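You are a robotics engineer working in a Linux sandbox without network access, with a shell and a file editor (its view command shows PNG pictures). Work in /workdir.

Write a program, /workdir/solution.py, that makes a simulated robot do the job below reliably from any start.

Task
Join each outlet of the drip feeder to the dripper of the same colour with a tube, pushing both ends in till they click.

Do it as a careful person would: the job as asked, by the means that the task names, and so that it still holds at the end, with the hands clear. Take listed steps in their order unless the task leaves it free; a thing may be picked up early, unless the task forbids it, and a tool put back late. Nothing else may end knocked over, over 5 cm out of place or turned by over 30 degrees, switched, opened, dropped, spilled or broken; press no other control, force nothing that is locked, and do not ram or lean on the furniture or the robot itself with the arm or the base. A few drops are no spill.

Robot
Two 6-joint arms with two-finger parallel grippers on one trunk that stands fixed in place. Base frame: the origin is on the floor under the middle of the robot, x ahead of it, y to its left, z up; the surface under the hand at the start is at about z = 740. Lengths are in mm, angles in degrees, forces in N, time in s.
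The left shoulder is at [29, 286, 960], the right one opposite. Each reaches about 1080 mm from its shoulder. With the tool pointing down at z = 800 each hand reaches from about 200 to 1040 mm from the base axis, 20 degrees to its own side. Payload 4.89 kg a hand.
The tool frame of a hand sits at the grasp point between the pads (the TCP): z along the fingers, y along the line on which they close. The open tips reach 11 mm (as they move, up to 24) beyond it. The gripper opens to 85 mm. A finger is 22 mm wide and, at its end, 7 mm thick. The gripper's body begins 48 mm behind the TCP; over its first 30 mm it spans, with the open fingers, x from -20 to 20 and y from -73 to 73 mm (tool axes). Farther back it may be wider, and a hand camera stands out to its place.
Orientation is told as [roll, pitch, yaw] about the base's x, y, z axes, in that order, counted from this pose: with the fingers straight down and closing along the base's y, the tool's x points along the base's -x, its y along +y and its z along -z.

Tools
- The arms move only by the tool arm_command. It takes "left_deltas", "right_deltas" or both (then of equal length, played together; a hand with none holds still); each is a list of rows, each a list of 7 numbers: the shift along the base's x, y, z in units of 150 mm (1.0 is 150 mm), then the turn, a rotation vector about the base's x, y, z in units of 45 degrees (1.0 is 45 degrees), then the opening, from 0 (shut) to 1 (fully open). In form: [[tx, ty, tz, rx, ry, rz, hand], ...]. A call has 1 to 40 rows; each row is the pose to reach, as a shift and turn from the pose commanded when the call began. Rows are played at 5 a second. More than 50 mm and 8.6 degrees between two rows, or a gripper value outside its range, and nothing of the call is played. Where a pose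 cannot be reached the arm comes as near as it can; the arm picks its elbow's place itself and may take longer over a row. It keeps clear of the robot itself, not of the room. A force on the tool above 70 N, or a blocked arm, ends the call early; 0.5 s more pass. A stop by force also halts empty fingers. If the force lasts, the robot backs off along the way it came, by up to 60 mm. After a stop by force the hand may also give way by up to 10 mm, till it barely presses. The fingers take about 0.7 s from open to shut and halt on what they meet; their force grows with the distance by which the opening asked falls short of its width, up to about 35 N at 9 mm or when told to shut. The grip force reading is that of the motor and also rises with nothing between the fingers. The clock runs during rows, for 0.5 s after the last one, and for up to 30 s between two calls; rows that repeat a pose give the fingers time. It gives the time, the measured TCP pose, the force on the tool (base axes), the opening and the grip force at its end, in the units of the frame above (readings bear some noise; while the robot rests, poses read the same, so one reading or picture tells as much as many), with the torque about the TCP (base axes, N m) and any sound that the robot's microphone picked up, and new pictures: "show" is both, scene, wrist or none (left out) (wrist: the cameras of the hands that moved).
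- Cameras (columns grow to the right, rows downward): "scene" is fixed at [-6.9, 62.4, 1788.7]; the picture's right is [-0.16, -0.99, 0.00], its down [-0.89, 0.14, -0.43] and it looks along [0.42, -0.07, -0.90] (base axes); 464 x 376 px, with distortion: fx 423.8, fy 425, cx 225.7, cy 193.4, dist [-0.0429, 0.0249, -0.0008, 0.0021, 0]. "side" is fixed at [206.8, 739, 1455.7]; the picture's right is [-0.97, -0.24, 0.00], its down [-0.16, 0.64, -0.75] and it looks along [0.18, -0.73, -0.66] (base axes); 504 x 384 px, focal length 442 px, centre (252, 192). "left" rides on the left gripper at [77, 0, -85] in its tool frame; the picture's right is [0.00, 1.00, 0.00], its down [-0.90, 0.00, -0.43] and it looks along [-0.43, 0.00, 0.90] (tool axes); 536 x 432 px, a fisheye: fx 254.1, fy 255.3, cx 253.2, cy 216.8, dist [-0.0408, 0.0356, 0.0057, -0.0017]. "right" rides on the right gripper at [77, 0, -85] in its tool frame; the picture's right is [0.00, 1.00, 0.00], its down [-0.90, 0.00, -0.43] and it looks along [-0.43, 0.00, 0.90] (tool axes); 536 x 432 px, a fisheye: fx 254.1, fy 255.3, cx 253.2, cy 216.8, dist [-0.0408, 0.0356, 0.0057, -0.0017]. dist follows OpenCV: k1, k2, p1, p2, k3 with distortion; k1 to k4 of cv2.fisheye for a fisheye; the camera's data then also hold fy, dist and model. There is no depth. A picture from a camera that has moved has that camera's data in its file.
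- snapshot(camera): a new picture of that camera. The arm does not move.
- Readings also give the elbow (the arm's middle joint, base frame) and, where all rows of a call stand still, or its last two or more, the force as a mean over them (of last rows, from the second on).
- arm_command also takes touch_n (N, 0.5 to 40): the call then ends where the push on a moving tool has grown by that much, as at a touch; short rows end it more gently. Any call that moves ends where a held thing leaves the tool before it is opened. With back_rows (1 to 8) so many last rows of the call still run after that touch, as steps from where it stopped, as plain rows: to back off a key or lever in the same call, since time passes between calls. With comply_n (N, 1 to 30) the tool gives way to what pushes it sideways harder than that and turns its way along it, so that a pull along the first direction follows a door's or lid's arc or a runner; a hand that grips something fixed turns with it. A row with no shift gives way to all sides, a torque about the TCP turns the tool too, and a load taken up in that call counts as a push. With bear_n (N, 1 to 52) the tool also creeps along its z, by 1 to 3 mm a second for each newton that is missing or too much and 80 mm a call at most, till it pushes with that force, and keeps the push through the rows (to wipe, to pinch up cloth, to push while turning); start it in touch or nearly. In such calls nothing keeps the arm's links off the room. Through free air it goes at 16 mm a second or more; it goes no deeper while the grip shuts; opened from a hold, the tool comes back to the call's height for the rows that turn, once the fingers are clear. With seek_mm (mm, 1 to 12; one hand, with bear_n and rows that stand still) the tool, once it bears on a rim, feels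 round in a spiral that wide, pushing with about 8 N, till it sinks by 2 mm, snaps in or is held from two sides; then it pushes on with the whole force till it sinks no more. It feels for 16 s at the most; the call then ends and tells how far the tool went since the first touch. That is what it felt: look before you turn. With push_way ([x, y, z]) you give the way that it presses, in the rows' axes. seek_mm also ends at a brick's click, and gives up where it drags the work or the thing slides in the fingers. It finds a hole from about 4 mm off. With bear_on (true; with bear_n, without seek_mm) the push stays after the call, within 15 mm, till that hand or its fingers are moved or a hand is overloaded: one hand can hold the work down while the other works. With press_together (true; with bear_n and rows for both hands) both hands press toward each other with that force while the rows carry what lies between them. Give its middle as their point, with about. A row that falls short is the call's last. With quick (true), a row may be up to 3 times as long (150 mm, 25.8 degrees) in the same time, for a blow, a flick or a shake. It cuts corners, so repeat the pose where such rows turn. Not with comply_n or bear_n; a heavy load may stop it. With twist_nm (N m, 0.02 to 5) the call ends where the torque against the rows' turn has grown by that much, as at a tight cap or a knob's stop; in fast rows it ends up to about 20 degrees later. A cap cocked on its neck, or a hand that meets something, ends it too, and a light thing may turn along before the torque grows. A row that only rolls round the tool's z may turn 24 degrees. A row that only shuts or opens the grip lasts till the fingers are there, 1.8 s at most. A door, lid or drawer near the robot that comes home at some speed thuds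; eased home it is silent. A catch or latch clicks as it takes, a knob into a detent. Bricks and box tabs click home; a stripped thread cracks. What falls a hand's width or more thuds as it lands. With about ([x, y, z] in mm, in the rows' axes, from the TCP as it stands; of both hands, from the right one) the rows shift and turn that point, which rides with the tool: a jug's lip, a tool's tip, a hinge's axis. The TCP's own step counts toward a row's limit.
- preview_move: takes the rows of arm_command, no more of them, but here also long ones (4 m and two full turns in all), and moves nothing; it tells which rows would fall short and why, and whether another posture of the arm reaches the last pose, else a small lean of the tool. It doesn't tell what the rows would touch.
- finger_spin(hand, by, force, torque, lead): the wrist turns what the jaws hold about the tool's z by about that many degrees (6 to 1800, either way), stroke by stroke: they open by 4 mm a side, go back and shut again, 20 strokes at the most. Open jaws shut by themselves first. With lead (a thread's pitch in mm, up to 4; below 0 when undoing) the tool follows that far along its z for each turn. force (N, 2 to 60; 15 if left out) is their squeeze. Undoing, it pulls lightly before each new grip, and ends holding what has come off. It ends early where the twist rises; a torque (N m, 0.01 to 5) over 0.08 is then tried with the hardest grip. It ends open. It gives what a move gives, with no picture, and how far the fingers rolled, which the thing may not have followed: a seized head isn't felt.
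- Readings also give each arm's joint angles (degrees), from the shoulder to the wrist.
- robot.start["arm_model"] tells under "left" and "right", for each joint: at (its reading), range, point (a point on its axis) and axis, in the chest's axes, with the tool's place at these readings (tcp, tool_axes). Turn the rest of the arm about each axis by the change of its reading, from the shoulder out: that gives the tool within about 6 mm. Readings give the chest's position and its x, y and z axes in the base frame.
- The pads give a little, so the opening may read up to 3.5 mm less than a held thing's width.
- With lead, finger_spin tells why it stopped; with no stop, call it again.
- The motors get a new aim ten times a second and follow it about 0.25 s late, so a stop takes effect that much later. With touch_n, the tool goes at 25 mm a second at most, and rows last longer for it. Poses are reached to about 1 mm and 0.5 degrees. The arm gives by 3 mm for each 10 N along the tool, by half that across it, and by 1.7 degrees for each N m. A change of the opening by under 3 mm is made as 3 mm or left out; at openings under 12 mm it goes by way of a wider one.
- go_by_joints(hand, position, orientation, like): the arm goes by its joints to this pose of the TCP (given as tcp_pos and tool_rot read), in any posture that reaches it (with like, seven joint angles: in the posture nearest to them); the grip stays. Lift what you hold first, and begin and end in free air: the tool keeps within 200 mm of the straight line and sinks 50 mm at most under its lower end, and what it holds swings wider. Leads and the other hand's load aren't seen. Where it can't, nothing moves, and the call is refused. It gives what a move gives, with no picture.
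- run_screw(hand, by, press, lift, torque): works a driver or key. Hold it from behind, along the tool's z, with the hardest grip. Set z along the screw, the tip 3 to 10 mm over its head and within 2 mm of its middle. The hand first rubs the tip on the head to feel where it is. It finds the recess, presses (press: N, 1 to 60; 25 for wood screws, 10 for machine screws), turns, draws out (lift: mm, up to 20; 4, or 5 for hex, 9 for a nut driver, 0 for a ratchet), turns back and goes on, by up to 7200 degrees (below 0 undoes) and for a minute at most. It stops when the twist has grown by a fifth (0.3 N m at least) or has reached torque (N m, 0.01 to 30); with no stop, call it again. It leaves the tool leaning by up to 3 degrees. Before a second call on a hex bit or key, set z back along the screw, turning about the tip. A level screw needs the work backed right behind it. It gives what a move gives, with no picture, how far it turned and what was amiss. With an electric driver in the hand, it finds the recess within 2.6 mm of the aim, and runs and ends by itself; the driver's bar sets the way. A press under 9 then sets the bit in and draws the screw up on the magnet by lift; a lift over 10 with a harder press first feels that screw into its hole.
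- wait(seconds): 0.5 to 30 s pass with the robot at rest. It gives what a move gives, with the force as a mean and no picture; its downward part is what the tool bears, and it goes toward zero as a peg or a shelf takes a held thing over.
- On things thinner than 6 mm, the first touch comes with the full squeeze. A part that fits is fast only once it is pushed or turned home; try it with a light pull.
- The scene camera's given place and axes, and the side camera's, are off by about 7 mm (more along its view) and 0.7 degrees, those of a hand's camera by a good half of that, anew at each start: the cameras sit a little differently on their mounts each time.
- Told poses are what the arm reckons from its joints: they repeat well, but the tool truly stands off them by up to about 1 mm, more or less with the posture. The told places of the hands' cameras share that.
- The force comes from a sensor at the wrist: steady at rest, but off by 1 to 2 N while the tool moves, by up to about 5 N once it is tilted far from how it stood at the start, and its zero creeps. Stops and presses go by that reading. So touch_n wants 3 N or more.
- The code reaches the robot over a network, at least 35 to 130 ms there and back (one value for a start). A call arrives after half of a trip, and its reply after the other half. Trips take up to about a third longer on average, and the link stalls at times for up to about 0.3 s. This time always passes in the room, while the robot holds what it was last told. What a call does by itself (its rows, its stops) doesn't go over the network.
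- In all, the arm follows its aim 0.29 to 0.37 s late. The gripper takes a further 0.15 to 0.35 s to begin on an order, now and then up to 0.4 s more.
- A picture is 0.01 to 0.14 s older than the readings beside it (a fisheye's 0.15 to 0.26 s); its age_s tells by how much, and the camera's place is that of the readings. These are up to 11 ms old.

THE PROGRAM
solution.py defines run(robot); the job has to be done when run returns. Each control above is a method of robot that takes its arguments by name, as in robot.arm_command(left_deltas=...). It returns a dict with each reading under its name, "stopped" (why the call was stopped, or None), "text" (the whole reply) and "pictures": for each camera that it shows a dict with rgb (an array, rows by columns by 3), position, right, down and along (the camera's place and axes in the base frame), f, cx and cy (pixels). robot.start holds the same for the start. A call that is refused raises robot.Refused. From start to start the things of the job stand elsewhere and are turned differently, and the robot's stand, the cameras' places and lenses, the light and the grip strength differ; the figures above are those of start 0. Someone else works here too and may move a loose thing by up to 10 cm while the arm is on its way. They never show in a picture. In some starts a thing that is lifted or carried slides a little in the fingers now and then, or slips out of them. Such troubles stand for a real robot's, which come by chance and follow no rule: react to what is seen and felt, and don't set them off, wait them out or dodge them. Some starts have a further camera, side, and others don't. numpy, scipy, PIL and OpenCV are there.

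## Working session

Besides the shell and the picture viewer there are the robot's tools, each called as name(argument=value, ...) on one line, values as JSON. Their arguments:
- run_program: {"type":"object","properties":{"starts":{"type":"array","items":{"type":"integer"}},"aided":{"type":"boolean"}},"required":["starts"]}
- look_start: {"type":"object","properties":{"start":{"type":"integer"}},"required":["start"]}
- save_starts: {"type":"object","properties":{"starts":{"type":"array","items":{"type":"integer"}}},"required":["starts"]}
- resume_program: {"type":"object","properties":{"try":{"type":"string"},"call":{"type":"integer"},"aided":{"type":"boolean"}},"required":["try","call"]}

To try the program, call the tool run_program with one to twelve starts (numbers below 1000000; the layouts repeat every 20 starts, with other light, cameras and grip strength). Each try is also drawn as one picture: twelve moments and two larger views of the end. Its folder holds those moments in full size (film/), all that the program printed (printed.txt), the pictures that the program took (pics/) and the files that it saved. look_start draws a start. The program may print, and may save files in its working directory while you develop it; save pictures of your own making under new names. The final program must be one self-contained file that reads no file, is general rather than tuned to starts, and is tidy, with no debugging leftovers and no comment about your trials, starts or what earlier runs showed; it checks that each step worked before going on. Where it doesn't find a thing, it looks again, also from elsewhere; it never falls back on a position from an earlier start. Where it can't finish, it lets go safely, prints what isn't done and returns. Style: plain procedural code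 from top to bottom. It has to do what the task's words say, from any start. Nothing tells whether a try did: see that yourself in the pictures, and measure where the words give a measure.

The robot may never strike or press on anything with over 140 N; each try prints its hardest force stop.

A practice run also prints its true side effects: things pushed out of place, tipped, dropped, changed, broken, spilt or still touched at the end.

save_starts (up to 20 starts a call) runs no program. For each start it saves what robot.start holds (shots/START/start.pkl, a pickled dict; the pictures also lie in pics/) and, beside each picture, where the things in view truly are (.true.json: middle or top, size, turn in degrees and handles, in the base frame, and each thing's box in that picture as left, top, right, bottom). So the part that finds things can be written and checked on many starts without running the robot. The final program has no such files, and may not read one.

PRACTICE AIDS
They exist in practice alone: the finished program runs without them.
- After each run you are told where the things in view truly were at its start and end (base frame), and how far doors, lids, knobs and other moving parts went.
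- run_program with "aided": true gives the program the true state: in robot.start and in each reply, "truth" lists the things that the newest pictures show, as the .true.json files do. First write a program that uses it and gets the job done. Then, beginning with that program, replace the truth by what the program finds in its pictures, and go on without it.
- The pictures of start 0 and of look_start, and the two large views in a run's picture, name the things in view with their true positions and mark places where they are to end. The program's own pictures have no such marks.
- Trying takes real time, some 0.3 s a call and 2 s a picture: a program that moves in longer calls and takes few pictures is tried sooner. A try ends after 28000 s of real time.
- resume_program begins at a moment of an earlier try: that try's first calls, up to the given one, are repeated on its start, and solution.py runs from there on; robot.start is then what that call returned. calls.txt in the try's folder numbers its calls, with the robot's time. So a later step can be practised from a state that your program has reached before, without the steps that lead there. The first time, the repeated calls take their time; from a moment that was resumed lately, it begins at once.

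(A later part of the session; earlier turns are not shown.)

```bash
cd /workdir && cat src/c_tubes.py src/d_motion.py
```

```text
# ---------------------------------------------------------------- seeing plugs and tubes
# A plug is (x, y, z, yaw, pitch): the middle of its shoulder and the way its barb points.

def plug_point(plug, along):
    return plug[:3] + along * heading(*plug[3:])


def plug_share(view):
    """How much of each pixel a plug fills, from 0 to about 1."""
    amount, blueness = greens(view)
    tint = np.clip(2.2 - np.abs(blueness - 0.68) / 0.1, 0, 1)
    return np.clip(2 * amount / (1 + np.abs(amount)) / 0.48, 0, 1.2) * tint * (view.rgb[..., 1] > 0.2)


def silhouette(eye, ways, plug, blur):
    """How much a plug's grip and collar cover of these rays from an eye."""
    axis, to_plug = heading(*plug[3:]), plug[:3] - eye
    cosine, normal = ways @ axis, np.cross(ways, axis)
    sine = np.linalg.norm(normal, axis=1) + 1e-6
    aside = np.abs(normal @ to_plug) / sine
    along = (cosine * (ways @ to_plug) - axis @ to_plug) / sine
    depth = -np.inf
    for radius, back in ((GRIP_RADIUS, GRIP), (COLLAR_RADIUS, GRIP + COLLAR)):
        bulge = np.sqrt(np.maximum(radius ** 2 - aside ** 2, 0)) * np.abs(cosine)
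        depth = np.maximum(depth, np.minimum(radius - aside, bulge + np.minimum(-along, along + back * sine)))
    return 0.5 + 0.5 * np.tanh(depth / blur)


def fit_plug(views, guess, leeway):
    """Fit a plug to its green outline in these views; gives the plug and how much of it matches."""
    seen = []
    for view in views:
        middle = plug_point(guess, -14)
        pixel_size = distance(middle, view.place) / view.lens["f"]
        ticks = np.arange(-int(26 / pixel_size), int(26 / pixel_size) + 1)
        pixels = (grid(ticks, ticks).reshape(-1, 2) + project(view, middle)).round().astype(int)
        pixels = pixels[np.all((pixels >= 0) & (pixels < view.rgb.shape[1::-1]), 1)]
        pixels = pixels[silhouette(view.place, rays(view, pixels), guess, 4.0) > 0.02]
        share = plug_share(view)[pixels[:, 1], pixels[:, 0]]
        if (share > 0.5).sum() < 10:
            return guess, 0.0
        share = np.clip((share / np.median(share[share > 0.5]) - 0.15) / 0.7, 0, 1)
        lit = (view.rgb[pixels[:, 1], pixels[:, 0], 1] > 0.3) | (share > 0.5)
        seen.append((view.place, rays(view, pixels), share, np.where(lit, 1, 0.3), pixel_size))

    def errors(plug, softness):
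        misses = [(silhouette(eye, ways, plug, softness * size) - share) * weight for eye, ways, share, weight, size in seen]
        return np.concatenate(misses + [(plug - guess) / leeway])

    plug = guess
    for softness in (3.0, 0.8):
        plug = least_squares(errors, plug, args=(softness,), x_scale=[1, 1, 1, 4, 4], max_nfev=15).x
    matches = []
    for eye, ways, share, _, size in seen:
        cover = silhouette(eye, ways, plug, 0.8 * size)
        matches.append(np.minimum(cover, share).sum() / np.maximum(cover, share).sum())
    return plug, min(matches)


def mat_maps(views, points, seated):
    """Plug green and tube black at a grid of points, each taken from the nearest view that shows it."""
    green, black = np.zeros((2, *points.shape[:2]), np.float32)
    nearest = np.full(points.shape[:2], np.inf)
    for view in views:
        share = plug_share(view)
        for plug in seated:
            ends = project(view, [plug_point(plug, 0), plug_point(plug, -GRIP - COLLAR)]).astype(int).tolist()
            cv2.line(share, *ends, 0, int(21 * view.lens["f"] / distance(plug[:3], view.place)) + 1)
        reach = np.where(in_sight(view, points), distance(points, view.place), np.inf)
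        better = reach < nearest
        nearest[better] = reach[better]
        light = sample(view, view.rgb.max(-1), points)
        around = cv2.morphologyEx(light, cv2.MORPH_CLOSE, np.ones((11, 11), np.uint8))
        green[better] = sample(view, share, points)[better]
        black[better] = ((around - light) / (around + 0.05))[better]
    return np.minimum(green, 1), black


def spot_plugs(green, black, points):
    """The plugs in maps of the mat, found by laying a plug's shape on them at every yaw."""
    spacing = distance(points[0, 0], points[0, 1])
    half, yaws = int(44 / spacing), np.arange(-180, 180, 7.5)
    ticks = np.arange(-half, half + 1) * spacing
    along, aside = np.moveaxis([grid(ticks, ticks).reshape(-1, 2) @ turn(Z, yaw)[:2, :2] for yaw in yaws], -1, 0)
    outside = np.minimum(np.maximum(np.abs(aside) - GRIP_RADIUS, np.abs(along) - GRIP / 2),
                         np.maximum(np.abs(aside) - COLLAR_RADIUS, np.abs(along + GRIP / 2) - COLLAR))
    body = np.clip(0.5 - outside / spacing, 0, 1)
    shapes = (body - 0.6 * (1 - body) * (outside < 5)) / body.sum(1, keepdims=True)
    tails = (np.abs(aside) < 3) * np.sign(-along) * (np.abs(np.abs(along) - 35) < 8)
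    likely = cv2.blur(green, (5, 5)) > 0.5
    near_green, near_black = (sliding_window_view(np.pad(image, half), (len(ticks),) * 2)[likely].reshape(-1, len(ticks) ** 2)
                              for image in (green, black))
    scores = near_green @ shapes.T + 0.3 * near_black @ (tails / np.abs(tails).sum(1, keepdims=True)).T
    places, plugs = points[likely], []
    while scores.max(initial=0) > 0.36:
        place, which = np.unravel_index(scores.argmax(), scores.shape)
        plugs.append(np.r_[places[place] + GRIP / 2 * heading(yaws[which]), yaws[which], 0])
        offset = (places - plug_point(plugs[-1], -14)) @ turn(Z, yaws[which])
        scores[(np.abs(offset[:, 0]) < 21) & (np.abs(offset[:, 1]) < 11)] = 0
    return plugs


TUBE_LENGTH = (400, 480)


def follow_tube(black, points, plug, others):
    """Follow the tube from a plug's tail; for each other plug, how well a whole tube leads there."""
    spacing, stride = distance(points[0, 0], points[0, 1]), 6.0
    bends = np.radians(np.arange(-24, 25, 6))
    tails = np.array([plug_point(other, -GRIP - COLLAR)[:2] for other in others])
    noses = np.radians([other[3] for other in others])
    places, yaws = plug_point(plug, -GRIP - COLLAR)[None, :2], np.radians([plug[3] + 180])
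    totals, fits = np.zeros(1), np.zeros(len(others))
    for count in range(1, int(TUBE_LENGTH[1] / stride)):
        yaws = (yaws[:, None] + bends).ravel()
        places = np.repeat(places, len(bends), 0) + stride * np.c_[np.cos(yaws), np.sin(yaws)]
        cells = ((places - points[0, 0, :2]) / spacing)[None, :, ::-1].astype(np.float32)
        darkness = np.minimum(cv2.remap(black, cells, None, cv2.INTER_LINEAR)[0] / 0.6, 1)
        totals = (totals[:, None] - 3 * bends ** 2).ravel() + darkness
        order = np.argsort(-totals)
        kinds = np.c_[places // 3, np.degrees(yaws) % 360 // 12][order] @ [1e6, 1e3, 1]
        keep = order[np.sort(np.unique(kinds, return_index=True)[1])[:150]]
        places, yaws, totals = places[keep], yaws[keep], totals[keep]
        if count * stride > TUBE_LENGTH[0]:
            arrived = (distance(places[:, None], tails) < 7) & (np.cos(yaws[:, None] - noses) > 0.7)
            fits = np.maximum(fits, (arrived * totals[:, None]).max(0) / count)
    return fits


# ---------------------------------------------------------------- the arms and the room they need

JOINTS = [0, 1, 3, 4, 5, 6]
OPEN, SHUT = 0.3, 0.0


def arm_at(job, hand, angles):
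    """The tool's place and axes, and a point and the axis of each joint, at these joint angles."""
    model = job.model[hand]
    spin, shift, points, axes = np.eye(3), job.chest, [], []
    for joint, angle in zip(JOINTS, angles):
        point, axis = np.array(model["point"][joint]), unit(np.array(model["axis"][joint]))
        points.append(spin @ point + shift)
        axes.append(spin @ axis)
        spin = spin @ turn(axis, angle - model["at"][joint])
        shift = points[-1] - spin @ point
    return spin @ model["tcp"] + shift, spin @ np.transpose(model["tool_axes"]), np.array(points), np.array(axes)


def joints_for(job, hand, pose, angles):
    """The joint angles near these that reach a pose, or None where it is out of reach."""
    goal = tool_axes(pose)
    limits = np.array(job.model[hand]["range"])[JOINTS]
    for _ in range(25):
        place, spin, points, axes = arm_at(job, hand, angles)
        error = np.r_[(pose[:3] - place) / 300, cv2.Rodrigues(goal @ spin.T)[0].ravel()]
        if np.linalg.norm(error) < 3e-3:
            return angles if np.all((angles > limits[:, 0] + 2) & (angles < limits[:, 1] - 2)) else None
        slopes = np.vstack([np.cross(axes, place - points).T / 300, axes.T])
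        change = slopes.T @ np.linalg.solve(slopes @ slopes.T + 1e-4 * np.eye(6), error)
        angles = angles + np.degrees(change * min(1, 0.3 / np.abs(change).max()))
    return None


def balls_along(corners, radius, count):
    """Balls (x, y, z, radius) strung along a line through these corners."""
    line = np.vstack([np.linspace(a, b, count) for a, b in zip(corners, corners[1:])])
    return np.c_[line, np.full(len(line), radius)]


def hand_balls():
    """The hand, opened for a plug, in tool axes."""
    edge = np.array([[11, 19, 24], [11, 19, 12], [11, 24, 6], [11, 24, -13], [15, 42, -20], [19, 65, -70], [19, 40, -92]])
    parts = [balls_along(edge * [x, y, 1], 0, 5) for x in (-1, 0, 1) for y in (-1, 1)]
    parts += [balls_along([[-11, -19, 24], [-11, 19, 24], [11, 19, 24], [11, -19, 24], [-11, -19, 24]], 0, 5),
              balls_along([[0, 0, -30], [0, 0, -80]], 19, 5),
              balls_along([[0, 0, -118], [0, 0, -242]], 42, 6),
              balls_along([[30, 0, -105], [80, 0, -98]], 22, 3),
              balls_along([[-40, -10, -112], [-40, -10, -92], [-40, 10, -92], [-40, 10, -112]], 16, 2)]
    return np.vstack(parts)


HAND_BALLS = hand_balls()
BULK = HAND_BALLS[:, 3] > 0


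def link_balls(job, hand, angles):
    points = arm_at(job, hand, angles)[2]
    return np.vstack([balls_along([points[2], points[2] + 1.2 * (points[1] - points[0])], 62, 3),
                      balls_along([points[2], points[3]], 48, 9),
                      balls_along([points[3] + 20 * unit(points[3] - points[4]), points[4], points[5]], 46, 4)])


def balls_at(pose):
    return np.c_[HAND_BALLS[:, :3] @ tool_axes(pose).T + pose[:3], HAND_BALLS[:, 3]]


def gap_to_boxes(balls, boxes):
    """The least gap between balls and boxes, each given as (frame, low corner, high corner)."""
    gap = np.inf
    for frame, low, high in boxes:
        points = to_frame(frame, balls[:, :3])
        beyond = np.maximum(low - points, points - high)
        gap = min(gap, (np.linalg.norm(np.maximum(beyond, 0), axis=1) + np.minimum(beyond.max(1), 0) - balls[:, 3]).min())
    return gap


def planter_frame(job, hand):
    inner, middle, outer = job.drippers[:3] if hand == "left" else job.drippers[3:]
    across = (outer - inner) * SIDE[hand]
    return np.r_[middle[:2], job.feeder[2], np.degrees(np.arctan2(-across[0], across[1]))]


def fixture_boxes(job):
    """The feeder with its cap, and each planter with its plants and drippers."""
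    boxes = [(job.feeder, [0, -125, 0], [100, 125, 120]), (job.feeder, [38, -107, 0], [82, -63, 136])]
    for hand in HANDS:
        frame = planter_frame(job, hand)
        boxes += [(frame, [-27, -124, 0], [77, 124, 56]), (frame, [24, -105, 0], [68, 105, 76]),
                  (frame, [-11, -91, 0], [11, 91, 66])]
    return boxes


def room_for(job, hand, stops, boxes=()):
    """How much room the arm has to spare on a way through these poses; below 0 it must not go."""
    angles, other = job.joints[hand], OTHER[hand]
    others = np.vstack([link_balls(job, other, job.joints[other]), balls_at(job.pose[other])[BULK]])
    fixtures = fixture_boxes(job) + list(boxes)
    bounds = [(job.room, [-330, -2000, -500], [2000, 2000, 0]), (np.zeros(4), [-2000, -2000, 0], [2000, job.wall, 2000])]
    room = np.inf
    for pose in steps(job.pose[hand], stops, 60, 12):
        angles = joints_for(job, hand, pose, angles)
        if angles is None:
            return -100.0
        tool, links = balls_at(pose), link_balls(job, hand, angles)
        bulk = np.vstack([links, tool[BULK]])
        between = distance(bulk[:, None, :3], others[:, :3]) - bulk[:, 3:] - others[:, 3]
        room = min(room, gap_to_boxes(tool, fixtures), gap_to_boxes(bulk, bounds),
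                   gap_to_boxes(links, fixtures) - 10, between.min() - 20)
    return room


# ---------------------------------------------------------------- moving

def take_in(job, reply):
    job.reply = reply
    for hand in HANDS:
        spin = Rotation.from_euler("xyz", reply[hand + "_tool_rot"], degrees=True)
        yaw, roll, pitch = spin.as_euler("ZXY", degrees=True)
        before = job.pose[hand][3] if hand in job.pose else 0.0
        job.pose[hand] = np.r_[reply[hand + "_tcp_pos"], before + wrapped(yaw - before), -pitch, roll]
        job.joints[hand] = np.array(reply[hand + "_joint angles"])[JOINTS]
    return reply


def steps(start, stops, stride, swing=7.0):
    poses = []
    for stop in stops:
        count = max(distance(start[:3], stop[:3]) / stride, distance(start[3:], stop[3:]) / swing)
        poses += list(np.linspace(start, stop, int(count) + 2)[1:])
        start = stop
    return poses


def row_to(job, hand, pose):
    now = job.pose[hand]
    spin = np.degrees(rotation_vector(tool_axes(pose) @ tool_axes(now).T))
    return [float(value) for value in (*(pose - now)[:3] / 150, *spin / 45, job.grip[hand])]


def move(job, ways, stride=45, **options):
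    """Take each hand through its list of poses; raise RuntimeError where the move is stopped."""
    poses = {hand: steps(job.pose[hand], stops, stride) for hand, stops in ways.items()}
    count = max(map(len, poses.values()))
    for part in np.array_split(np.arange(count), -(-count // 24)):
        rows = {hand + "_deltas": [row_to(job, hand, way[min(k, len(way) - 1)]) for k in part]
                for hand, way in poses.items()}
        reply = take_in(job, job.robot.arm_command(**rows, **options))
        if reply["stopped"]:
            raise RuntimeError(f"a move was stopped: {reply['stopped']}")
    return reply


def set_grip(job, hand, opening):
    job.grip[hand] = opening
    return move(job, {hand: [job.pose[hand]]})


def look(job, hand):
    return make_view(job.robot.snapshot(camera=hand)["pictures"][hand], hand, job.offsets[hand], job.gains[hand])


def in_frame(frame, pose):
    """A pose given in a frame, as a pose in the base frame."""
    return np.r_[to_base(frame, pose[:3]), frame[3] + pose[3], pose[4:]]


def new_job(robot):
    start = robot.start
    job = SimpleNamespace(robot=robot, model=start["arm_model"], chest=np.array(start["chest position"]), pose={}, joints={},
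                          grip={hand: OPEN for hand in HANDS}, offsets={hand: np.zeros(6) for hand in HANDS}, gains={})
    take_in(job, start)
    return job
```

```bash
cd /workdir && cat src/e_survey.py src/f_job.py src/z_dev.py main.py dev.py build.sh
```

```text
# ---------------------------------------------------------------- the survey

CAMERA, GAZE = np.array([77.0, 0, -85]), np.array([-0.3, 0, 0.954])


def viewing(target, angles, reach):
    """The pose from which the hand's camera sees a target clear of the fingers."""
    return pose_with(CAMERA + reach * GAZE, target, angles)


def rest_pose(job, hand):
    return in_frame(job.room, np.array([-70, SIDE[hand] * 235, 250, 0, 0, 0.0]))


def rise(job, hand, height=170):
    """The hand's pose, taken up to a height over the mat at which it passes over everything."""
    return shifted(job.pose[hand], Z * max(0, job.room[2] + height - job.pose[hand][2]))


def go_rest(job, *hands):
    ways = {hand: [rise(job, hand), rest_pose(job, hand)] for hand in hands
            if distance(job.pose[hand], rest_pose(job, hand)) > 5}
    if ways:
        move(job, ways)


def survey_poses(job, hand):
    """Views from many sides, which show the sockets and tell how the camera sits on the hand."""
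    s = SIDE[hand]
    shots = [([30, s * 285, 80], [0, 0, 0], 230), ([0, s * 90, 41], [-s * 40, 25, 0], 240),
             ([0, s * 10, 41], [0, 30, 0], 210), ([0, s * 130, 50], [s * 40, 25, 0], 240),
             ([30, s * 260, 80], [80, 5, 0], 210), ([30, s * 260, 80], [15 + s * 15, -45, 0], 230)]
    return [in_frame(job.feeder, viewing(*shot)) for shot in shots]


def spot_feeder(job, table):
    """Find the feeder roughly from where the hands are, else from other places over the table."""
    for x, y in ((None, None), (480, 170), (600, 140), (380, 200)):
        if x is not None:
            move(job, {hand: [np.array([x, SIDE[hand] * y - 70, table + 380, 0, 0, 0])] for hand in HANDS})
        frame = find_feeder([look(job, hand) for hand in HANDS], table)
        if frame is not None:
            return frame
    raise RuntimeError("the feeder was not found")


def spot_drippers(job, hand):
    """Find the three drippers on a hand's side from above; gives them and the view."""
    for shift in ([0, 0, 0], [-40, -SIDE[hand] * 40, 40], [40, -SIDE[hand] * 30, 80]):
        move(job, {hand: [shifted(survey_poses(job, hand)[0], shift)]})
        view = look(job, hand)
        drippers = find_drippers(view, job.feeder, SIDE[hand])
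        if drippers is not None:
            return drippers, view
    raise RuntimeError(f"the {hand} drippers were not found")


def survey(job):
    """Find the feeder, the drippers, the wall, the cameras' offsets and which colours go together."""
    for hand in HANDS:
        view = make_view(job.robot.start["pictures"][hand], hand, np.zeros(6), 1)
        job.gains[hand] = white_gains(view, grid(np.arange(300, 700, 8.0), np.arange(-400, 400, 8.0), [TABLE])[:, :, 0])
    job.feeder = job.room = spot_feeder(job, TABLE)
    go_rest(job, *HANDS)
    rough, views, sightings, fronts, tops = {}, [], [], [], {}
    for hand in HANDS:
        rough[hand], tops[hand] = spot_drippers(job, hand)
    job.drippers = np.vstack([rough[hand] for hand in HANDS])
    job.wall = find_wall(tops["right"], job.feeder)
    for first, hand in zip((6, 9), HANDS):
        views.append(tops[hand])
        sightings += sightings_of(tops[hand], job.feeder, dict(enumerate(rough[hand], first)), 5)
        for number, pose in enumerate(survey_poses(job, hand)[1:]):
            if room_for(job, hand, [pose]) > 0:
                move(job, {hand: [pose]})
                views.append(look(job, hand))
                if number == 1:
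                    fronts.append(views[-1])
                    row = find_outlet_row(views[-1], job.feeder)
                    sightings += sightings_of(views[-1], job.feeder, dict(enumerate(row)), 11)
        go_rest(job, hand)
    for reach in (12, 4, None):
        job.offsets, job.feeder, job.drippers, miss = adjust_survey(views, sightings, job.feeder, job.drippers)
        note("survey", len(sightings), "miss %.2f" % miss, job.feeder, job.offsets)
        if reach:
            places = socket_places(job.feeder, job.drippers)
            sightings = [one for view in views for one in sightings_of(view, job.feeder, places, reach)]
    if len(sightings) < 30 or miss > 0.8 or not fronts:
        raise RuntimeError("the pictures of the sockets do not agree")
    job.room = job.feeder.copy()
    across = heading(job.feeder[3] + 90)
    outlets = np.mean([[socket_colour(view, place, across, Z) for place in to_base(job.feeder, OUTLETS)] for view in fronts], 0)
    drippers = np.array([socket_colour(tops[HANDS[k // 3]], place, X, Y) for k, place in enumerate(job.drippers)])
    job.outlet_for = linear_sum_assignment(distance(drippers[:, None], outlets) ** 2)[1]
    note("drippers", to_frame(job.feeder, job.drippers).round(1).tolist(), job.outlet_for, "wall", job.wall - job.feeder[1])


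# ---------------------------------------------------------------- which plugs belong together

def same_plug(a, b):
    return distance(a[:3], b[:3]) < 8 and abs(wrapped(a[3] - b[3])) < 25


def look_over(job):
    """Sort the loose plugs into those of unused tubes (job.tubes) and those left over."""
    go_rest(job, *HANDS)
    views = [look(job, hand) for hand in HANDS]
    points = job.room[:3] + grid(np.arange(-300, 140, 1.5), np.arange(-540, 540, 1.5), [GRIP_RADIUS])[:, :, 0]
    green, black = mat_maps(views, points, job.seated)
    plugs = job.loose = spot_plugs(green, black, points)
    fits = np.array([follow_tube(black, points, plug, plugs) for plug in plugs]).reshape(len(plugs), len(plugs))
    fits = (fits + fits.T) / 2
    for a, b in job.tubes:
        fits += np.outer([same_plug(a, plug) for plug in plugs], [same_plug(b, plug) for plug in plugs])
    np.fill_diagonal(fits, 0)
    job.tubes, left = [], set(range(len(plugs)))
    said = []
    while fits.max(initial=0) > 0.75:
        pair = np.unravel_index(fits.argmax(), fits.shape)
        said.append(round(fits.max(), 2))
        job.tubes.append([plugs[k] for k in pair])
        fits[list(pair)] = fits[:, list(pair)] = 0
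        left -= set(pair)
    show_map(job, green, black, points, [plugs[k] for k in left])
    note("over", len(plugs), "plugs", said, "left", [local(job, plugs[k]) for k in left])
    return [plugs[k] for k in left]


# ---------------------------------------------------------------- picking up a plug

FINGER_HEEL = np.array([11.0, 0, 24])


def shoulder_in_hand(lean):
    """Where a plug's shoulder sits in the tool when it is taken off the mat with this lean."""
    return FINGER_HEEL + heading(180, lean) * (22 * np.cos(np.radians(lean)) + 2) + heading(180, lean - 90) * 5.7


def plug_box(plug, back):
    if abs(plug[4]) > 60:
        return np.r_[plug[:3], 0], np.array([-7, -7, 0]), np.array([7, 7, back])
    return plug[:4], np.array([-back, -6.5, -6.5]), np.array([0, 6.5, 6.5])


def plug_boxes(job, but=None):
    others = [plug for plug in job.loose if but is None or distance(plug[:3], but[:3]) > 10]
    return [plug_box(plug, 60) for plug in job.seated] + [plug_box(plug, GRIP) for plug in others]


def grasp_pose(job, plug, lean, roll, yaw):
    pose = pose_with(shoulder_in_hand(lean), plug[:3], [yaw + wrapped(plug[3] - yaw), lean + plug[4], roll])
    return shifted(pose, Z * max(0, job.room[2] + 0.8 - balls_at(pose)[~BULK, 2].min()))


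def plan_grasp(job, hands, plug, leans):
    """The first hand, lean, roll and yaw with which there is room to take a plug."""
    boxes = plug_boxes(job, plug)
    for roll in (0, 5, -5, 10, -10):
        for lean in leans:
            if gap_to_boxes(balls_at(grasp_pose(job, plug, lean, roll, 0)), fixture_boxes(job) + boxes) < 3:
                continue
            for hand in hands:
                for yaw in sorted((plug[3] - 360, plug[3], plug[3] + 360), key=abs)[:2]:
                    pose = grasp_pose(job, plug, lean, roll, yaw)
                    if room_for(job, hand, [rise(job, hand), shifted(pose, 140 * Z), pose], boxes) > 2:
                        return hand, lean, roll, yaw
    return None


def nudge(job, hand, shift, stride=5.0, **options):
    """Shift the pose that the hand aims at, whether or not it is free to follow."""
    count = int(np.linalg.norm(shift) / stride) + 1
    rows = [[float(value) for value in (*shift * k / count / 150, 0, 0, 0, job.grip[hand])] for k in range(1, count + 1)]
    return take_in(job, job.robot.arm_command(**{hand + "_deltas": rows}, **options))


def spot_near(job, view, guess):
    points = plug_point(guess, -GRIP / 2) + grid(*[np.arange(-60, 60.0, 1.5)] * 2, [0])[:, :, 0]
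    plugs = spot_plugs(*mat_maps([view], points, job.seated), points)
    return min(plugs, key=lambda plug: distance(plug[:3], guess[:3]), default=None)


def pick(job, hands, plug, leans):
    """Take a plug by its grip; gives the hand, with the plug's place in it in job.held."""
    plan = plan_grasp(job, hands, plug, leans)
    note("pick", local(job, plug), plan)
    if plan is None:
        raise RuntimeError("there is no room to take a plug")
    hand, lean, roll, yaw = plan
    job.grip[hand] = OPEN
    hover = shifted(grasp_pose(job, plug, lean, roll, yaw), 75 * Z)
    asides = [shifted(hover, heading(yaw + 90) * aside + 25 * Z) for aside in (65, -65)]
    aside = max(asides, key=lambda pose: room_for(job, hand, [shifted(pose, 40 * Z), pose, hover], plug_boxes(job)))
    move(job, {hand: [rise(job, hand), shifted(aside, 40 * Z), aside]})
    views = [look(job, hand)]
    move(job, {hand: [hover]})
    views.append(look(job, hand))
    plug, match = fit_plug(views, plug, [6, 6, 6, 15, 15])
    plug, match = fit_plug(views, plug, [6, 6, 6, 15, 15])
    note("  fit", local(job, plug), "match %.2f" % match, truth_near(job, plug))
    if match < 0.7:
        raise RuntimeError("a plug was not where it had been seen")
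    flat = abs(plug[4]) < 5 and abs(plug_point(plug, -GRIP / 2)[2] - job.room[2] - GRIP_RADIUS) < 2.5
    if flat:
        plug[2], plug[4] = job.room[2] + GRIP_RADIUS, 0
        plug, match = fit_plug(views, plug, [6, 6, 0.01, 15, 0.01])
    pose = grasp_pose(job, plug, lean, roll, yaw)
    move(job, {hand: [shifted(pose, 40 * Z), shifted(pose, 12 * Z)]})
    if flat:
        before = job.reply[hand + "_force"][2]
        aim = pose[2] - 3.5
        nudge(job, hand, np.r_[pose[:2], aim] - job.pose[hand][:3], 8)
        note("  touch", (job.pose[hand] - pose).round(1), "F %.1f" % (job.reply[hand + "_force"][2] - before))
        if job.reply[hand + "_force"][2] - before > 3:
            plug[2] += job.pose[hand][2] + 0.8 - pose[2]
        nudge(job, hand, Z * (job.pose[hand][2] + 0.8 - aim))
    else:
        move(job, {hand: [pose]}, 8)
    set_grip(job, hand, SHUT)
    shoulder = (plug[:3] - job.pose[hand][:3]) @ tool_axes(job.pose[hand])
    job.held = np.r_[shoulder * [1, 0, 1], 180, job.pose[hand][4] - plug[4]]
    note("  grip", job.reply[hand + "_width"], job.reply[hand + "_gripper_force"], "held", job.held.round(1), "y %.1f" % shoulder[1])
    if not holds_plug(job, hand):
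        raise RuntimeError("the fingers missed a plug")
    move(job, {hand: [shifted(job.pose[hand], 50 * Z)]}, 25)
    see_held(job, hand, look(job, hand))
    return hand


def holds_plug(job, hand):
    return 10.5 < job.reply[hand + "_width"] < 15


def see_held(job, hand, view):
    """Where the plug shows between the fingers, in tool axes."""
    axes = tool_axes(job.pose[hand])
    own = SimpleNamespace(lens=view.lens, rgb=view.rgb, place=(view.place - job.pose[hand][:3]) @ axes, axes=view.axes @ axes)
    plug, match = fit_plug([own], job.held, [2, 2, 2, 3, 5])
    note("  seen held", (plug - job.held).round(1), "match %.2f" % match)
    return plug, match


# ---------------------------------------------------------------- pushing a plug home

def tip_in_hand(job):
    return plug_point(job.held, BARB)


def push_home(job, hand, socket, way, angles):
    """Push the held plug into a socket till it clicks, feeling round for the hole if need be."""
    def depth():
        return (job.pose[hand][:3] + tool_axes(job.pose[hand]) @ tip_in_hand(job) - socket) @ way

    def load():
        return (before - job.reply[hand + "_force"]) @ way

    def where():
        off = job.pose[hand][:3] + tool_axes(job.pose[hand]) @ tip_in_hand(job) - socket
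        force = job.reply[hand + "_force"] - before
        return "depth %.1f over %.1f side %.1f F %.1f %.1f %.1f" % (off @ way, off @ over, off @ aside, -force @ way, force @ over, force @ aside), job.reply.get("heard"), job.reply["stopped"]

    aside = heading(angles[0] + 90)
    over = np.cross(way, aside)
    start = pose_with(tip_in_hand(job), socket - 4 * way, angles)
    move(job, {hand: [start]}, 15)
    before = np.array(job.reply[hand + "_force"])
    for u, v in ((0, 0), (2.5, 0), (-2.5, 0), (0, 2.5), (0, -2.5), (5, 0), (-5, 0)):
        nudge(job, hand, start[:3] + u * over + v * aside - job.pose[hand][:3])
        nudge(job, hand, 10 * way, 3)
        note("  probe", u, v, *where())
        if depth() > 3.3:
            break
        nudge(job, hand, -10 * way)
    else:
        return False
    pushed = 6
    for further in (7, 3, 3, 3):
        pushed += further
        reply = nudge(job, hand, further * way, 3)
        note("  push", pushed, *where())
        if reply.get("heard") or load() > 40:
            break
    nudge(job, hand, (depth() - 0.5 - pushed) * way)
    note("  eased", *where())
    return bool(reply.get("heard"))


def plug_into_dripper(job, hand, number):
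    dripper, lean = job.drippers[number], job.held[4]
    boxes, yaw = plug_boxes(job, job.pose[hand]), job.pose[hand][3]
    plans = []
    for azimuth in range(-20, 101, 15):
        angles = [azimuth, lean - 90, 0]
        front = to_base(job.feeder, [-45, to_frame(job.feeder, dripper)[1], 0])
        for height in (135, 175):
            way = [pose_with(job.held[:3], job.pose[hand][:3] * [1, 1, 0] + (job.room[2] + height - 35) * Z, [yaw, lean - 25, 0]),
                   pose_with(job.held[:3], front + height * Z, [azimuth, lean - 75, 0]),
                   pose_with(tip_in_hand(job), dripper + 35 * Z, angles)]
            end = pose_with(tip_in_hand(job), dripper - 10 * Z, angles)
            if gap_to_boxes(balls_at(end), fixture_boxes(job) + boxes) > 6:
                room = room_for(job, hand, way + [end], boxes)
                plans.append((min(room, 9) - abs(azimuth - yaw) / 100 - height / 100, room, way, angles))
                if room > 9:
                    break
    _, room, way, angles = max(plans, key=lambda plan: plan[0])
    note("dripper", number, angles, "room %.0f" % room, "height", round(way[1][2] - job.room[2]))
    move(job, {hand: way}, 35)
    view = look(job, hand)
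    see_held(job, hand, view)
    seen, clarity = find_socket(view, dripper, X, Y, DRIPPER_RADII, 8)
    note("  socket", ((seen - dripper) @ turn(Z, angles[0])).round(1), "clarity %.2f" % clarity)
    if clarity > 0.04 and distance(seen, dripper) < 3:
        dripper = seen
    if not push_home(job, hand, dripper, -Z, angles):
        raise RuntimeError("a plug did not go into its dripper")
    job.seated.append(np.r_[dripper + 2 * Z, 0, -90])
    let_go(job, hand)


def let_go(job, hand):
    set_grip(job, hand, OPEN)
    move(job, {hand: [shifted(job.pose[hand], -70 * tool_axes(job.pose[hand])[:, 2])]}, 30)


def hold_feeder(job, hand, y):
    """Press down on the feeder's top, as nearly in line with an outlet as there is room for."""
    s = SIDE[hand]
    for aside, x, tilt, roll in ((30, 75, -15, 15), (50, 70, -10, 25), (80, 65, 0, 30), (120, 55, 5, 35), (160, 50, 10, 40)):
        place = np.array([x, np.clip(y + s * aside, -35, 105), FEEDER_SIZE[2] + 15])
        pose = in_frame(job.feeder, pose_with(24 * Z, place, [0, tilt, -s * roll]))
        way = [shifted(pose, 70 * Z), shifted(pose, 8 * Z)]
        room = room_for(job, hand, way)
        if room > 0 and joints_for(job, hand, shifted(pose, -30 * Z), job.joints[hand]) is not None:
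            break
    else:
        raise RuntimeError("there is no room to hold the feeder")
    job.grip[hand] = SHUT
    move(job, {hand: way})
    before = np.array(job.reply[hand + "_force"])
    axis = tool_axes(pose)[:, 2]
    nudge(job, hand, -18 * Z, 10)
    nudge(job, hand, -5 * Z + 4.5 * axis * -axis[2] - 4.5 * Z, 3)
    note("hold", place, tilt, roll, "room %.0f" % room, "F", (job.reply[hand + "_force"] - before).round(1), "z %.1f" % (job.pose[hand][2] - pose[2]))


def plug_into_outlet(job, hand, number):
    lean, holder = job.held[4], OTHER[hand]
    y = OUTLETS[number][1]
    ahead = in_frame(job.feeder, pose_with(tip_in_hand(job), [-28, y, 120], [0, lean, 0]))
    hold_feeder(job, holder, y)
    way = [shifted(job.pose[hand], 40 * Z), ahead]
    room = room_for(job, hand, way, plug_boxes(job, job.pose[hand]))
    note("outlet", number, "room %.0f" % room)
    move(job, {hand: way}, 35)
    view = look(job, hand)
    see_held(job, hand, view)
    places = to_base(job.feeder, OUTLETS)
    sightings = sightings_of(view, job.feeder, {k: places[k] for k in range(6) if k not in job.used}, 12)
    note("  row", [(k, to_frame(job.feeder, at_height(view, pixel, places[k][2]) - places[k] + job.feeder[:3]).round(1)[:2].tolist()) for _, k, pixel in sightings])
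    outlet, way = places[number], heading(job.feeder[3])
    angles = [job.feeder[3], lean, 0]
    move(job, {hand: [pose_with(tip_in_hand(job), outlet - 18 * way, angles)]}, 25)
    view = look(job, hand)
    see_held(job, hand, view)
    seen, clarity = find_socket(view, outlet, heading(job.feeder[3] + 90), Z, OUTLET_RADII, 8)
    note("  socket", ((seen - outlet) @ turn(Z, angles[0])).round(1), "clarity %.2f" % clarity)
    if clarity > 0.04 and distance(seen, outlet) < 3:
        outlet = seen
    if not push_home(job, hand, outlet, way, angles):
        raise RuntimeError("a plug did not go into its outlet")
    job.seated.append(np.r_[outlet - 2 * way, job.feeder[3], 0])
    job.used.add(number)
    let_go(job, hand)
    nudge(job, holder, 60 * Z, 20)


# ---------------------------------------------------------------- the job

def join(job, number):
    hand = HANDS[number // 3]
    look_over(job)
    tubes = [(to_frame(job.room, (a[:3] + b[:3]) / 2), [a, b]) for a, b in job.tubes]
    tube = min(tubes, key=lambda tube: tube[0][1] - tube[0][0])[1]
    plug = min(tube, key=lambda plug: to_frame(job.room, plug[:3])[0])
    pick(job, [hand], plug, [32])
    plug_into_dripper(job, hand, number)
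    checkpoint(job)
    finish(job, number)


def finish(job, number):
    hand = HANDS[number // 3]
    left = look_over(job)
    hand = pick(job, [hand, OTHER[hand]], left[0], [15, 25, 8])
    plug_into_outlet(job, hand, job.outlet_for[number])
    checkpoint(job)


import pickle, time, traceback
np.set_printoptions(suppress=True, precision=1, linewidth=200)
DEV = SimpleNamespace(calls=0, job=None, maps=0)
def note(*a):
    print("%5.0f" % DEV.job.reply["t"], *[x.round(1) if isinstance(x, np.ndarray) else x for x in a])
def local(job, plug):
    return np.r_[to_frame(job.room, plug[:3]), plug[3] - job.room[3], plug[4]].round(1).tolist()
def truth_near(job, plug):
    th = DEV.truth
    if not th: return ""
    th = th["things"] if isinstance(th, dict) else th
    c = [np.array(t["centre"]) - plug_point(plug, -9) for t in th if t["name"] == "tube end"]
    return "true-fit %s" % min(c, key=np.linalg.norm).round(1) if c else ""
def show_map(job, g, b, P, left):
    im = np.dstack([255-b*300-g*200, 255-b*300, 255-b*300-g*255]).clip(0, 255).astype(np.uint8).copy()
    c = lambda p: tuple(int(a) for a in ((p[:2]-P[0, 0, :2])/1.5)[::-1])
    for k, t in enumerate(job.tubes):
        for p in t: cv2.arrowedLine(im, c(plug_point(p, -30)), c(plug_point(p, 12)), (255, 0, 0), 1); cv2.putText(im, str(k), c(plug_point(p, 16)), 0, .4, (255, 0, 0))
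    for p in left: cv2.arrowedLine(im, c(plug_point(p, -30)), c(plug_point(p, 12)), (0, 0, 255), 2)
    cv2.imwrite("map_%04d.png" % job.reply["t"], im)
class Counted:
    def __init__(s, robot): s.robot = robot; s.start = robot.start; s.Refused = robot.Refused
    def __getattr__(s, name):
        def call(**k):
            DEV.calls += 1
            r = getattr(s.robot, name)(**k)
            if r.get("truth"): DEV.truth = r["truth"]
            return r
        return call
DEV.truth = None
def checkpoint(job):
    d = {k: v for k, v in vars(job).items() if k != "robot"}
    pickle.dump((DEV.calls, d), open("state_%03d.pkl" % DEV.calls, "wb"))
    note("checkpoint call", DEV.calls)
def restore(robot, path):
    DEV.calls, d = pickle.load(open(path, "rb"))
    job = DEV.job = SimpleNamespace(**d); job.robot = Counted(robot)
    return job
def run(robot):
    job = DEV.job = new_job(Counted(robot))
    job.seated, job.tubes, job.loose, job.used = [], [], [], set()
    try:
        survey(job)
        checkpoint(job)
        for number in (5,):
            join(job, number)
        look_over(job)
    except Exception:
        print(traceback.format_exc()[-900:])
import glob, json, pickle, sys
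import numpy as np, cv2
exec(''.join(open(f).read() for f in sorted(glob.glob('/workdir/src/[a-y]_*.py'))))
def pic(f):
    c=json.load(open(f[:-4]+'.json')); c['rgb']=cv2.imread(f)[:,:,::-1].copy(); return c
def start(i): return pickle.load(open(f'/workdir/shots/{i}/start.pkl','rb'))
def true_frames():
    import kin
    return [np.r_[o,y] for o,y in kin.frames()]
def save(name,ims,cols=1,sc=1):
    ims=[np.clip(i,0,255).astype(np.uint8) for i in ims]
    ims=[i if i.ndim==3 else np.dstack([i]*3) for i in ims]
    h=max(i.shape[0] for i in ims); w=max(i.shape[1] for i in ims)
    ims=[np.pad(i,((0,h-i.shape[0]+2),(0,w-i.shape[1]+2),(0,0))) for i in ims]
    while len(ims)%cols: ims.append(ims[0]*0)
    im=np.vstack([np.hstack(ims[i:i+cols]) for i in range(0,len(ims),cols)])
    cv2.imwrite(name,cv2.resize(im[:,:,::-1],None,fx=sc,fy=sc,interpolation=cv2.INTER_CUBIC if sc>=1 else cv2.INTER_AREA))
def fake_job(i,F=None):
    F=F or true_frames()
    job=new_job(SimpleNamespace(start=start(i))); job.feeder=job.room=F[i]
    job.drippers=to_base(F[i],[[30,s*y,80.5] for s in (1,-1) for y in (207,287,367)])
    v=make_view(job.reply['pictures']['right'],'right',np.zeros(6),np.ones(3))
    job.wall=find_wall(make_view(v.lens,'right',np.zeros(6),white_gains(v,grid(np.arange(300,700,8.),np.arange(-400,400,8.),[740])[:,:,0])),F[i])
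    if i==10: job.wall=F[i][1]-570
    return job
def teleport(job,hand,stops):
    for p in steps(job.pose[hand],stops,60,12):
        q=joints_for(job,hand,p,job.joints[hand])
        if q is None: return False
        job.joints[hand]=q; job.pose[hand]=p
    return True
#!/bin/sh
cd /workdir && cat src/[a-z]_*.py main.py > solution.py && python3 -c "import ast;ast.parse(open('solution.py').read())" && wc -l solution.py
```

View /workdir/start0/pics/000_side.png

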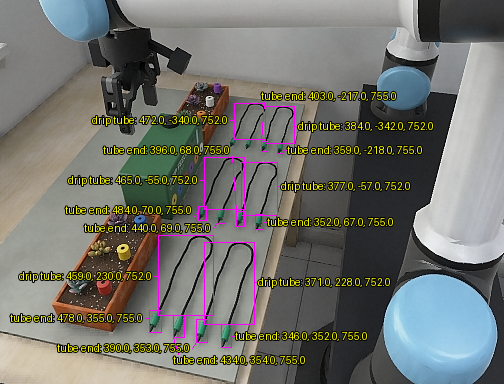

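```bash
cd /workdir && ls runs runs/008_start0 runs/008_start0/pics | head -120; cat runs/008_start0/printed.txt; cat mm.py
```

```text
runs:
002_start0
003_start0
004_start0
004_start20
005_start0
006_start0
006_start7
007_start0
008_start0
008_start2

runs/008_start0:
calls.txt
film
film.png
map_0050.png
map_0086.png
pics
printed.txt
solution.py
state_029.pkl
state_051.pkl

runs/008_start0/pics:
000_left.json
000_left.png
000_right.json
000_right.png
000_scene.json
000_scene.png
000_side.json
000_side.png
001_left.json
001_left.png
002_right.json
002_right.png
006_left.json
006_left.png
008_right.json
008_right.png
011_left.json
011_left.png
013_left.json
013_left.png
015_left.json
015_left.png
018_left.json
018_left.png
020_left.json
020_left.png
024_right.json
024_right.png
026_right.json
026_right.png
029_right.json
029_right.png
031_right.json
031_right.png
034_right.json
034_right.png
038_left.json
038_left.png
039_right.json
039_right.png
042_right.json
042_right.png
044_right.json
044_right.png
051_right.json
051_right.png
054_right.json
054_right.png
065_left.json
065_left.png
066_right.json
066_right.png
   41 survey 18 miss 0.01 [549.3 -16.7 746.    1.3] {'left': array([ 0.2,  0.7,  1.2, -0. ,  0.1,  0.4]), 'right': array([-0.2, -0.7, -1.1,  0. ,  0. , -0.2])}
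   41 survey 45 miss 0.24 [543.8 -20.2 751.    1.4] {'left': array([-3.7,  1.2, -7.5, -0.2,  0.3,  0.5]), 'right': array([-1.6, -0.2, -9.2, -0.2, -0.4, -0.4])}
   41 survey 45 miss 0.24 [543.8 -20.2 751.    1.4] {'left': array([-3.7,  1.2, -7.5, -0.2,  0.3,  0.5]), 'right': array([-1.6, -0.2, -9.2, -0.2, -0.4, -0.4])}
   41 drippers [[31.3, 205.9, 79.9], [31.5, 286.1, 79.9], [32.2, 366.5, 80.0], [30.9, -205.2, 80.4], [31.1, -285.6, 80.5], [31.2, -366.0, 80.7]] [4 5 3 1 0 2] wall -555.9005137563846
   41 checkpoint call 29
   50 over 12 plugs [np.float64(0.96), np.float64(0.96), np.float64(0.95), np.float64(0.95), np.float64(0.94), np.float64(0.94)] left []
   50 pick [-102.1, -186.1, 6.5, 88.6, 0.0] ('right', 32, 0, np.float64(90.0))
   60   fit [-99.3, -184.7, 3.4, 88.2, -4.8] match 0.90 true-fit [-46.   -0.8  -0.2]
   63   touch [ 0.1 -0.3 -2.2 -0.1 -0.3 -0.2] F 5.9
   66   grip 12.9 34.9 held [-10.3   0.   30.  180.   31.6] y 0.0
   67   seen held [-1.2  0.4  0.4  0.6  4.9] match 0.71
   67 dripper 5 [85, np.float64(-58.399955990212845), 0] room 10 height 164
   73   seen held [ 3.4  0.2  5.   1.  18.1] match 0.63
   73   socket [0.8 1.1 0. ] clarity 0.67
   77   probe 0 0 depth 5.0 over 0.2 side -0.2 F 6.0 0.0 0.9 None None
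   78   push 13 depth 10.6 over 0.2 side -0.3 F 7.8 -0.9 2.7 snap None
   79   eased depth 10.7 over 0.3 side -0.3 F 0.9 -1.2 0.8 None None
   82 checkpoint call 51
   86 over 11 plugs [np.float64(1.95), np.float64(1.95), np.float64(1.95), np.float64(1.95), np.float64(1.94)] left [[-31.1, -392.9, 6.5, 148.6, 0.0]]
   86 pick [-31.1, -392.9, 6.5, 148.6, 0.0] None
Traceback (most recent call last):
  File "solution.py", line 1050, in run
    join(job, number)
    ~~~~^^^^^^^^^^^^^
  File "solution.py", line 994, in join
    finish(job, number)
    ~~~~~~^^^^^^^^^^^^^
  File "solution.py", line 1000, in finish
    hand = pick(job, [hand, OTHER[hand]], left[0], [15, 25, 8])
  File "solution.py", line 794, in pick
    raise RuntimeError("there is no room to take a plug")
RuntimeError: there is no room to take a plug

import sys, numpy as np, cv2
out=sys.argv[1]; sc=float(sys.argv[2]); cols=int(sys.argv[3]); fs=sys.argv[4:]
ims=[]
for f in fs:
    im=cv2.imread(f); c=np.zeros((432,536,3),np.uint8); h,w=min(432,im.shape[0]),min(536,im.shape[1]); c[:h,:w]=im[:h,:w]
    im=cv2.resize(c,None,fx=sc,fy=sc,interpolation=cv2.INTER_CUBIC if sc>1 else cv2.INTER_AREA)
    cv2.putText(im,f.split('/')[-1][:-4],(5,20),0,0.6,(0,0,255),2)
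    ims.append(im)
while len(ims)%cols: ims.append(ims[0]*0)
cv2.imwrite(out,np.vstack([np.hstack(ims[i:i+cols]) for i in range(0,len(ims),cols)]))
```

```bash
cd /workdir && cat runs/008_start2/printed.txt | cut -c1-220 | head -30; cat runs/008_start2/calls.txt | cut -c1-200 | tail -28; cat runs/008_start2/pics/040_right.json 2>/dev/null | head -c 900; ls runs/008_start2/pics | grep png | tr '\n' ' '
```

```text
   38 survey 16 miss 0.02 [ 622.3 -169.2  752.4   -2.7] {'left': array([-0.1,  0.2, -2.8,  0. , -0.1,  0.2]), 'right': array([ 0. , -0.2,  2.9, -0. ,  0.6,  0.3])}
   38 survey 41 miss 0.21 [ 623.5 -169.4  751.8   -2.2] {'left': array([-0. ,  3.5, -1.7,  0.9, -0.1,  0.2]), 'right': array([ 3.2,  0.2,  6.1,  0.2, -0.3, -0.5])}
   38 survey 41 miss 0.21 [ 623.5 -169.4  751.8   -2.2] {'left': array([-0. ,  3.5, -1.7,  1. , -0.1,  0.2]), 'right': array([ 3.2,  0.2,  6.1,  0.2, -0.3, -0.5])}
   38 drippers [[31.3, 205.9, 80.2], [31.8, 285.7, 80.4], [32.3, 365.3, 80.5], [32.3, -205.2, 79.5], [33.0, -285.9, 80.5], [33.1, -366.0, 80.7]] [4 5 3 1 0 2] wall -574.2933162921216
   38 checkpoint call 27
   47 over 12 plugs [np.float64(0.96), np.float64(0.96), np.float64(0.94), np.float64(0.93), np.float64(0.89), np.float64(0.87)] left []
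   47 pick [-102.5, -186.5, 6.5, 92.2, 0.0] ('right', 32, 0, np.float64(90.0))
   56   fit [-98.6, -186.5, 5.4, 88.7, -5.6] match 0.91 true-fit [-46.4   3.9  -3.2]
   61   grip 12.7 41.4 held [-10.2   0.   30.  180.   32.2] y 0.1
   62   seen held [-1.  -1.3  0.5  0.3 -1.6] match 0.83
   62 dripper 5 [85, np.float64(-57.75530197254989), 0] room 10 height 164
   68   seen held [ 1.6 -2.1  5.4  2.3  9.5] match 0.61
   68   socket [2.8 1.2 0. ] clarity 0.52
   72   probe 0 0 depth 0.8 over 0.2 side -0.1 F 12.8 -1.4 2.0 None None
   76   probe 2.5 0 depth 1.8 over 2.5 side 0.7 F 10.0 -0.4 2.2 None None
   79   probe -2.5 0 depth 0.6 over -2.8 side -0.5 F 12.5 0.4 2.0 None None
   83   probe 0 2.5 depth 3.4 over 0.2 side 2.6 F 5.5 0.3 -1.0 None None
   84   push 13 depth 5.9 over 0.9 side 2.5 F 17.3 1.8 2.6 None None
   85   push 16 depth 6.2 over 0.5 side 1.9 F 23.2 0.6 3.2 None None
   86   push 19 depth 6.1 over 0.0 side 1.4 F 28.2 -0.3 1.9 None None
   88   push 22 depth 6.8 over -0.1 side 1.0 F 34.6 -1.0 2.3 None None
   89   eased depth 6.9 over 0.8 side 1.1 F -0.5 1.2 -4.0 None None
Traceback (most recent call last):
  File "solution.py", line 1050, in run
    join(job, number)
    ~~~~^^^^^^^^^^^^^
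  File "solution.py", line 992, in join
    plug_into_dripper(job, hand, number)
    ~~~~~~~~~~~~~~~~~^^^^^^^^^^^^^^^^^^^
  File "solution.py", line 921, in plug_into_dripper
31 55.0 s arm_command
32 55.0 s snapshot
33 56.2 s arm_command
34 56.2 s snapshot
35 58.0 s arm_command
36 59.1 s arm_command
37 60.6 s arm_command
38 61.9 s arm_command
39 61.9 s snapshot
40 67.7 s arm_command
41 67.8 s snapshot
42 69.4 s arm_command
43 70.3 s arm_command
44 71.9 s arm_command
45 73.2 s arm_command
46 74.0 s arm_command
47 75.5 s arm_command
48 76.8 s arm_command
49 77.7 s arm_command
50 79.2 s arm_command
51 80.5 s arm_command
52 81.4 s arm_command
53 82.9 s arm_command
54 84.2 s arm_command
55 85.3 s arm_command
56 86.4 s arm_command
57 87.6 s arm_command
58 89.0 s arm_command
000_left.png 000_right.png 000_scene.png 000_side.png 001_left.png 002_right.png 005_left.png 008_right.png 010_left.png 013_left.png 015_left.png 017_left.png 021_right.png 023_right.png 026_right.png 028_right.png 031_right.png 035_left.png 036_right.png 039_right.png 041_right.png 047_right.png 050_right.png 
```

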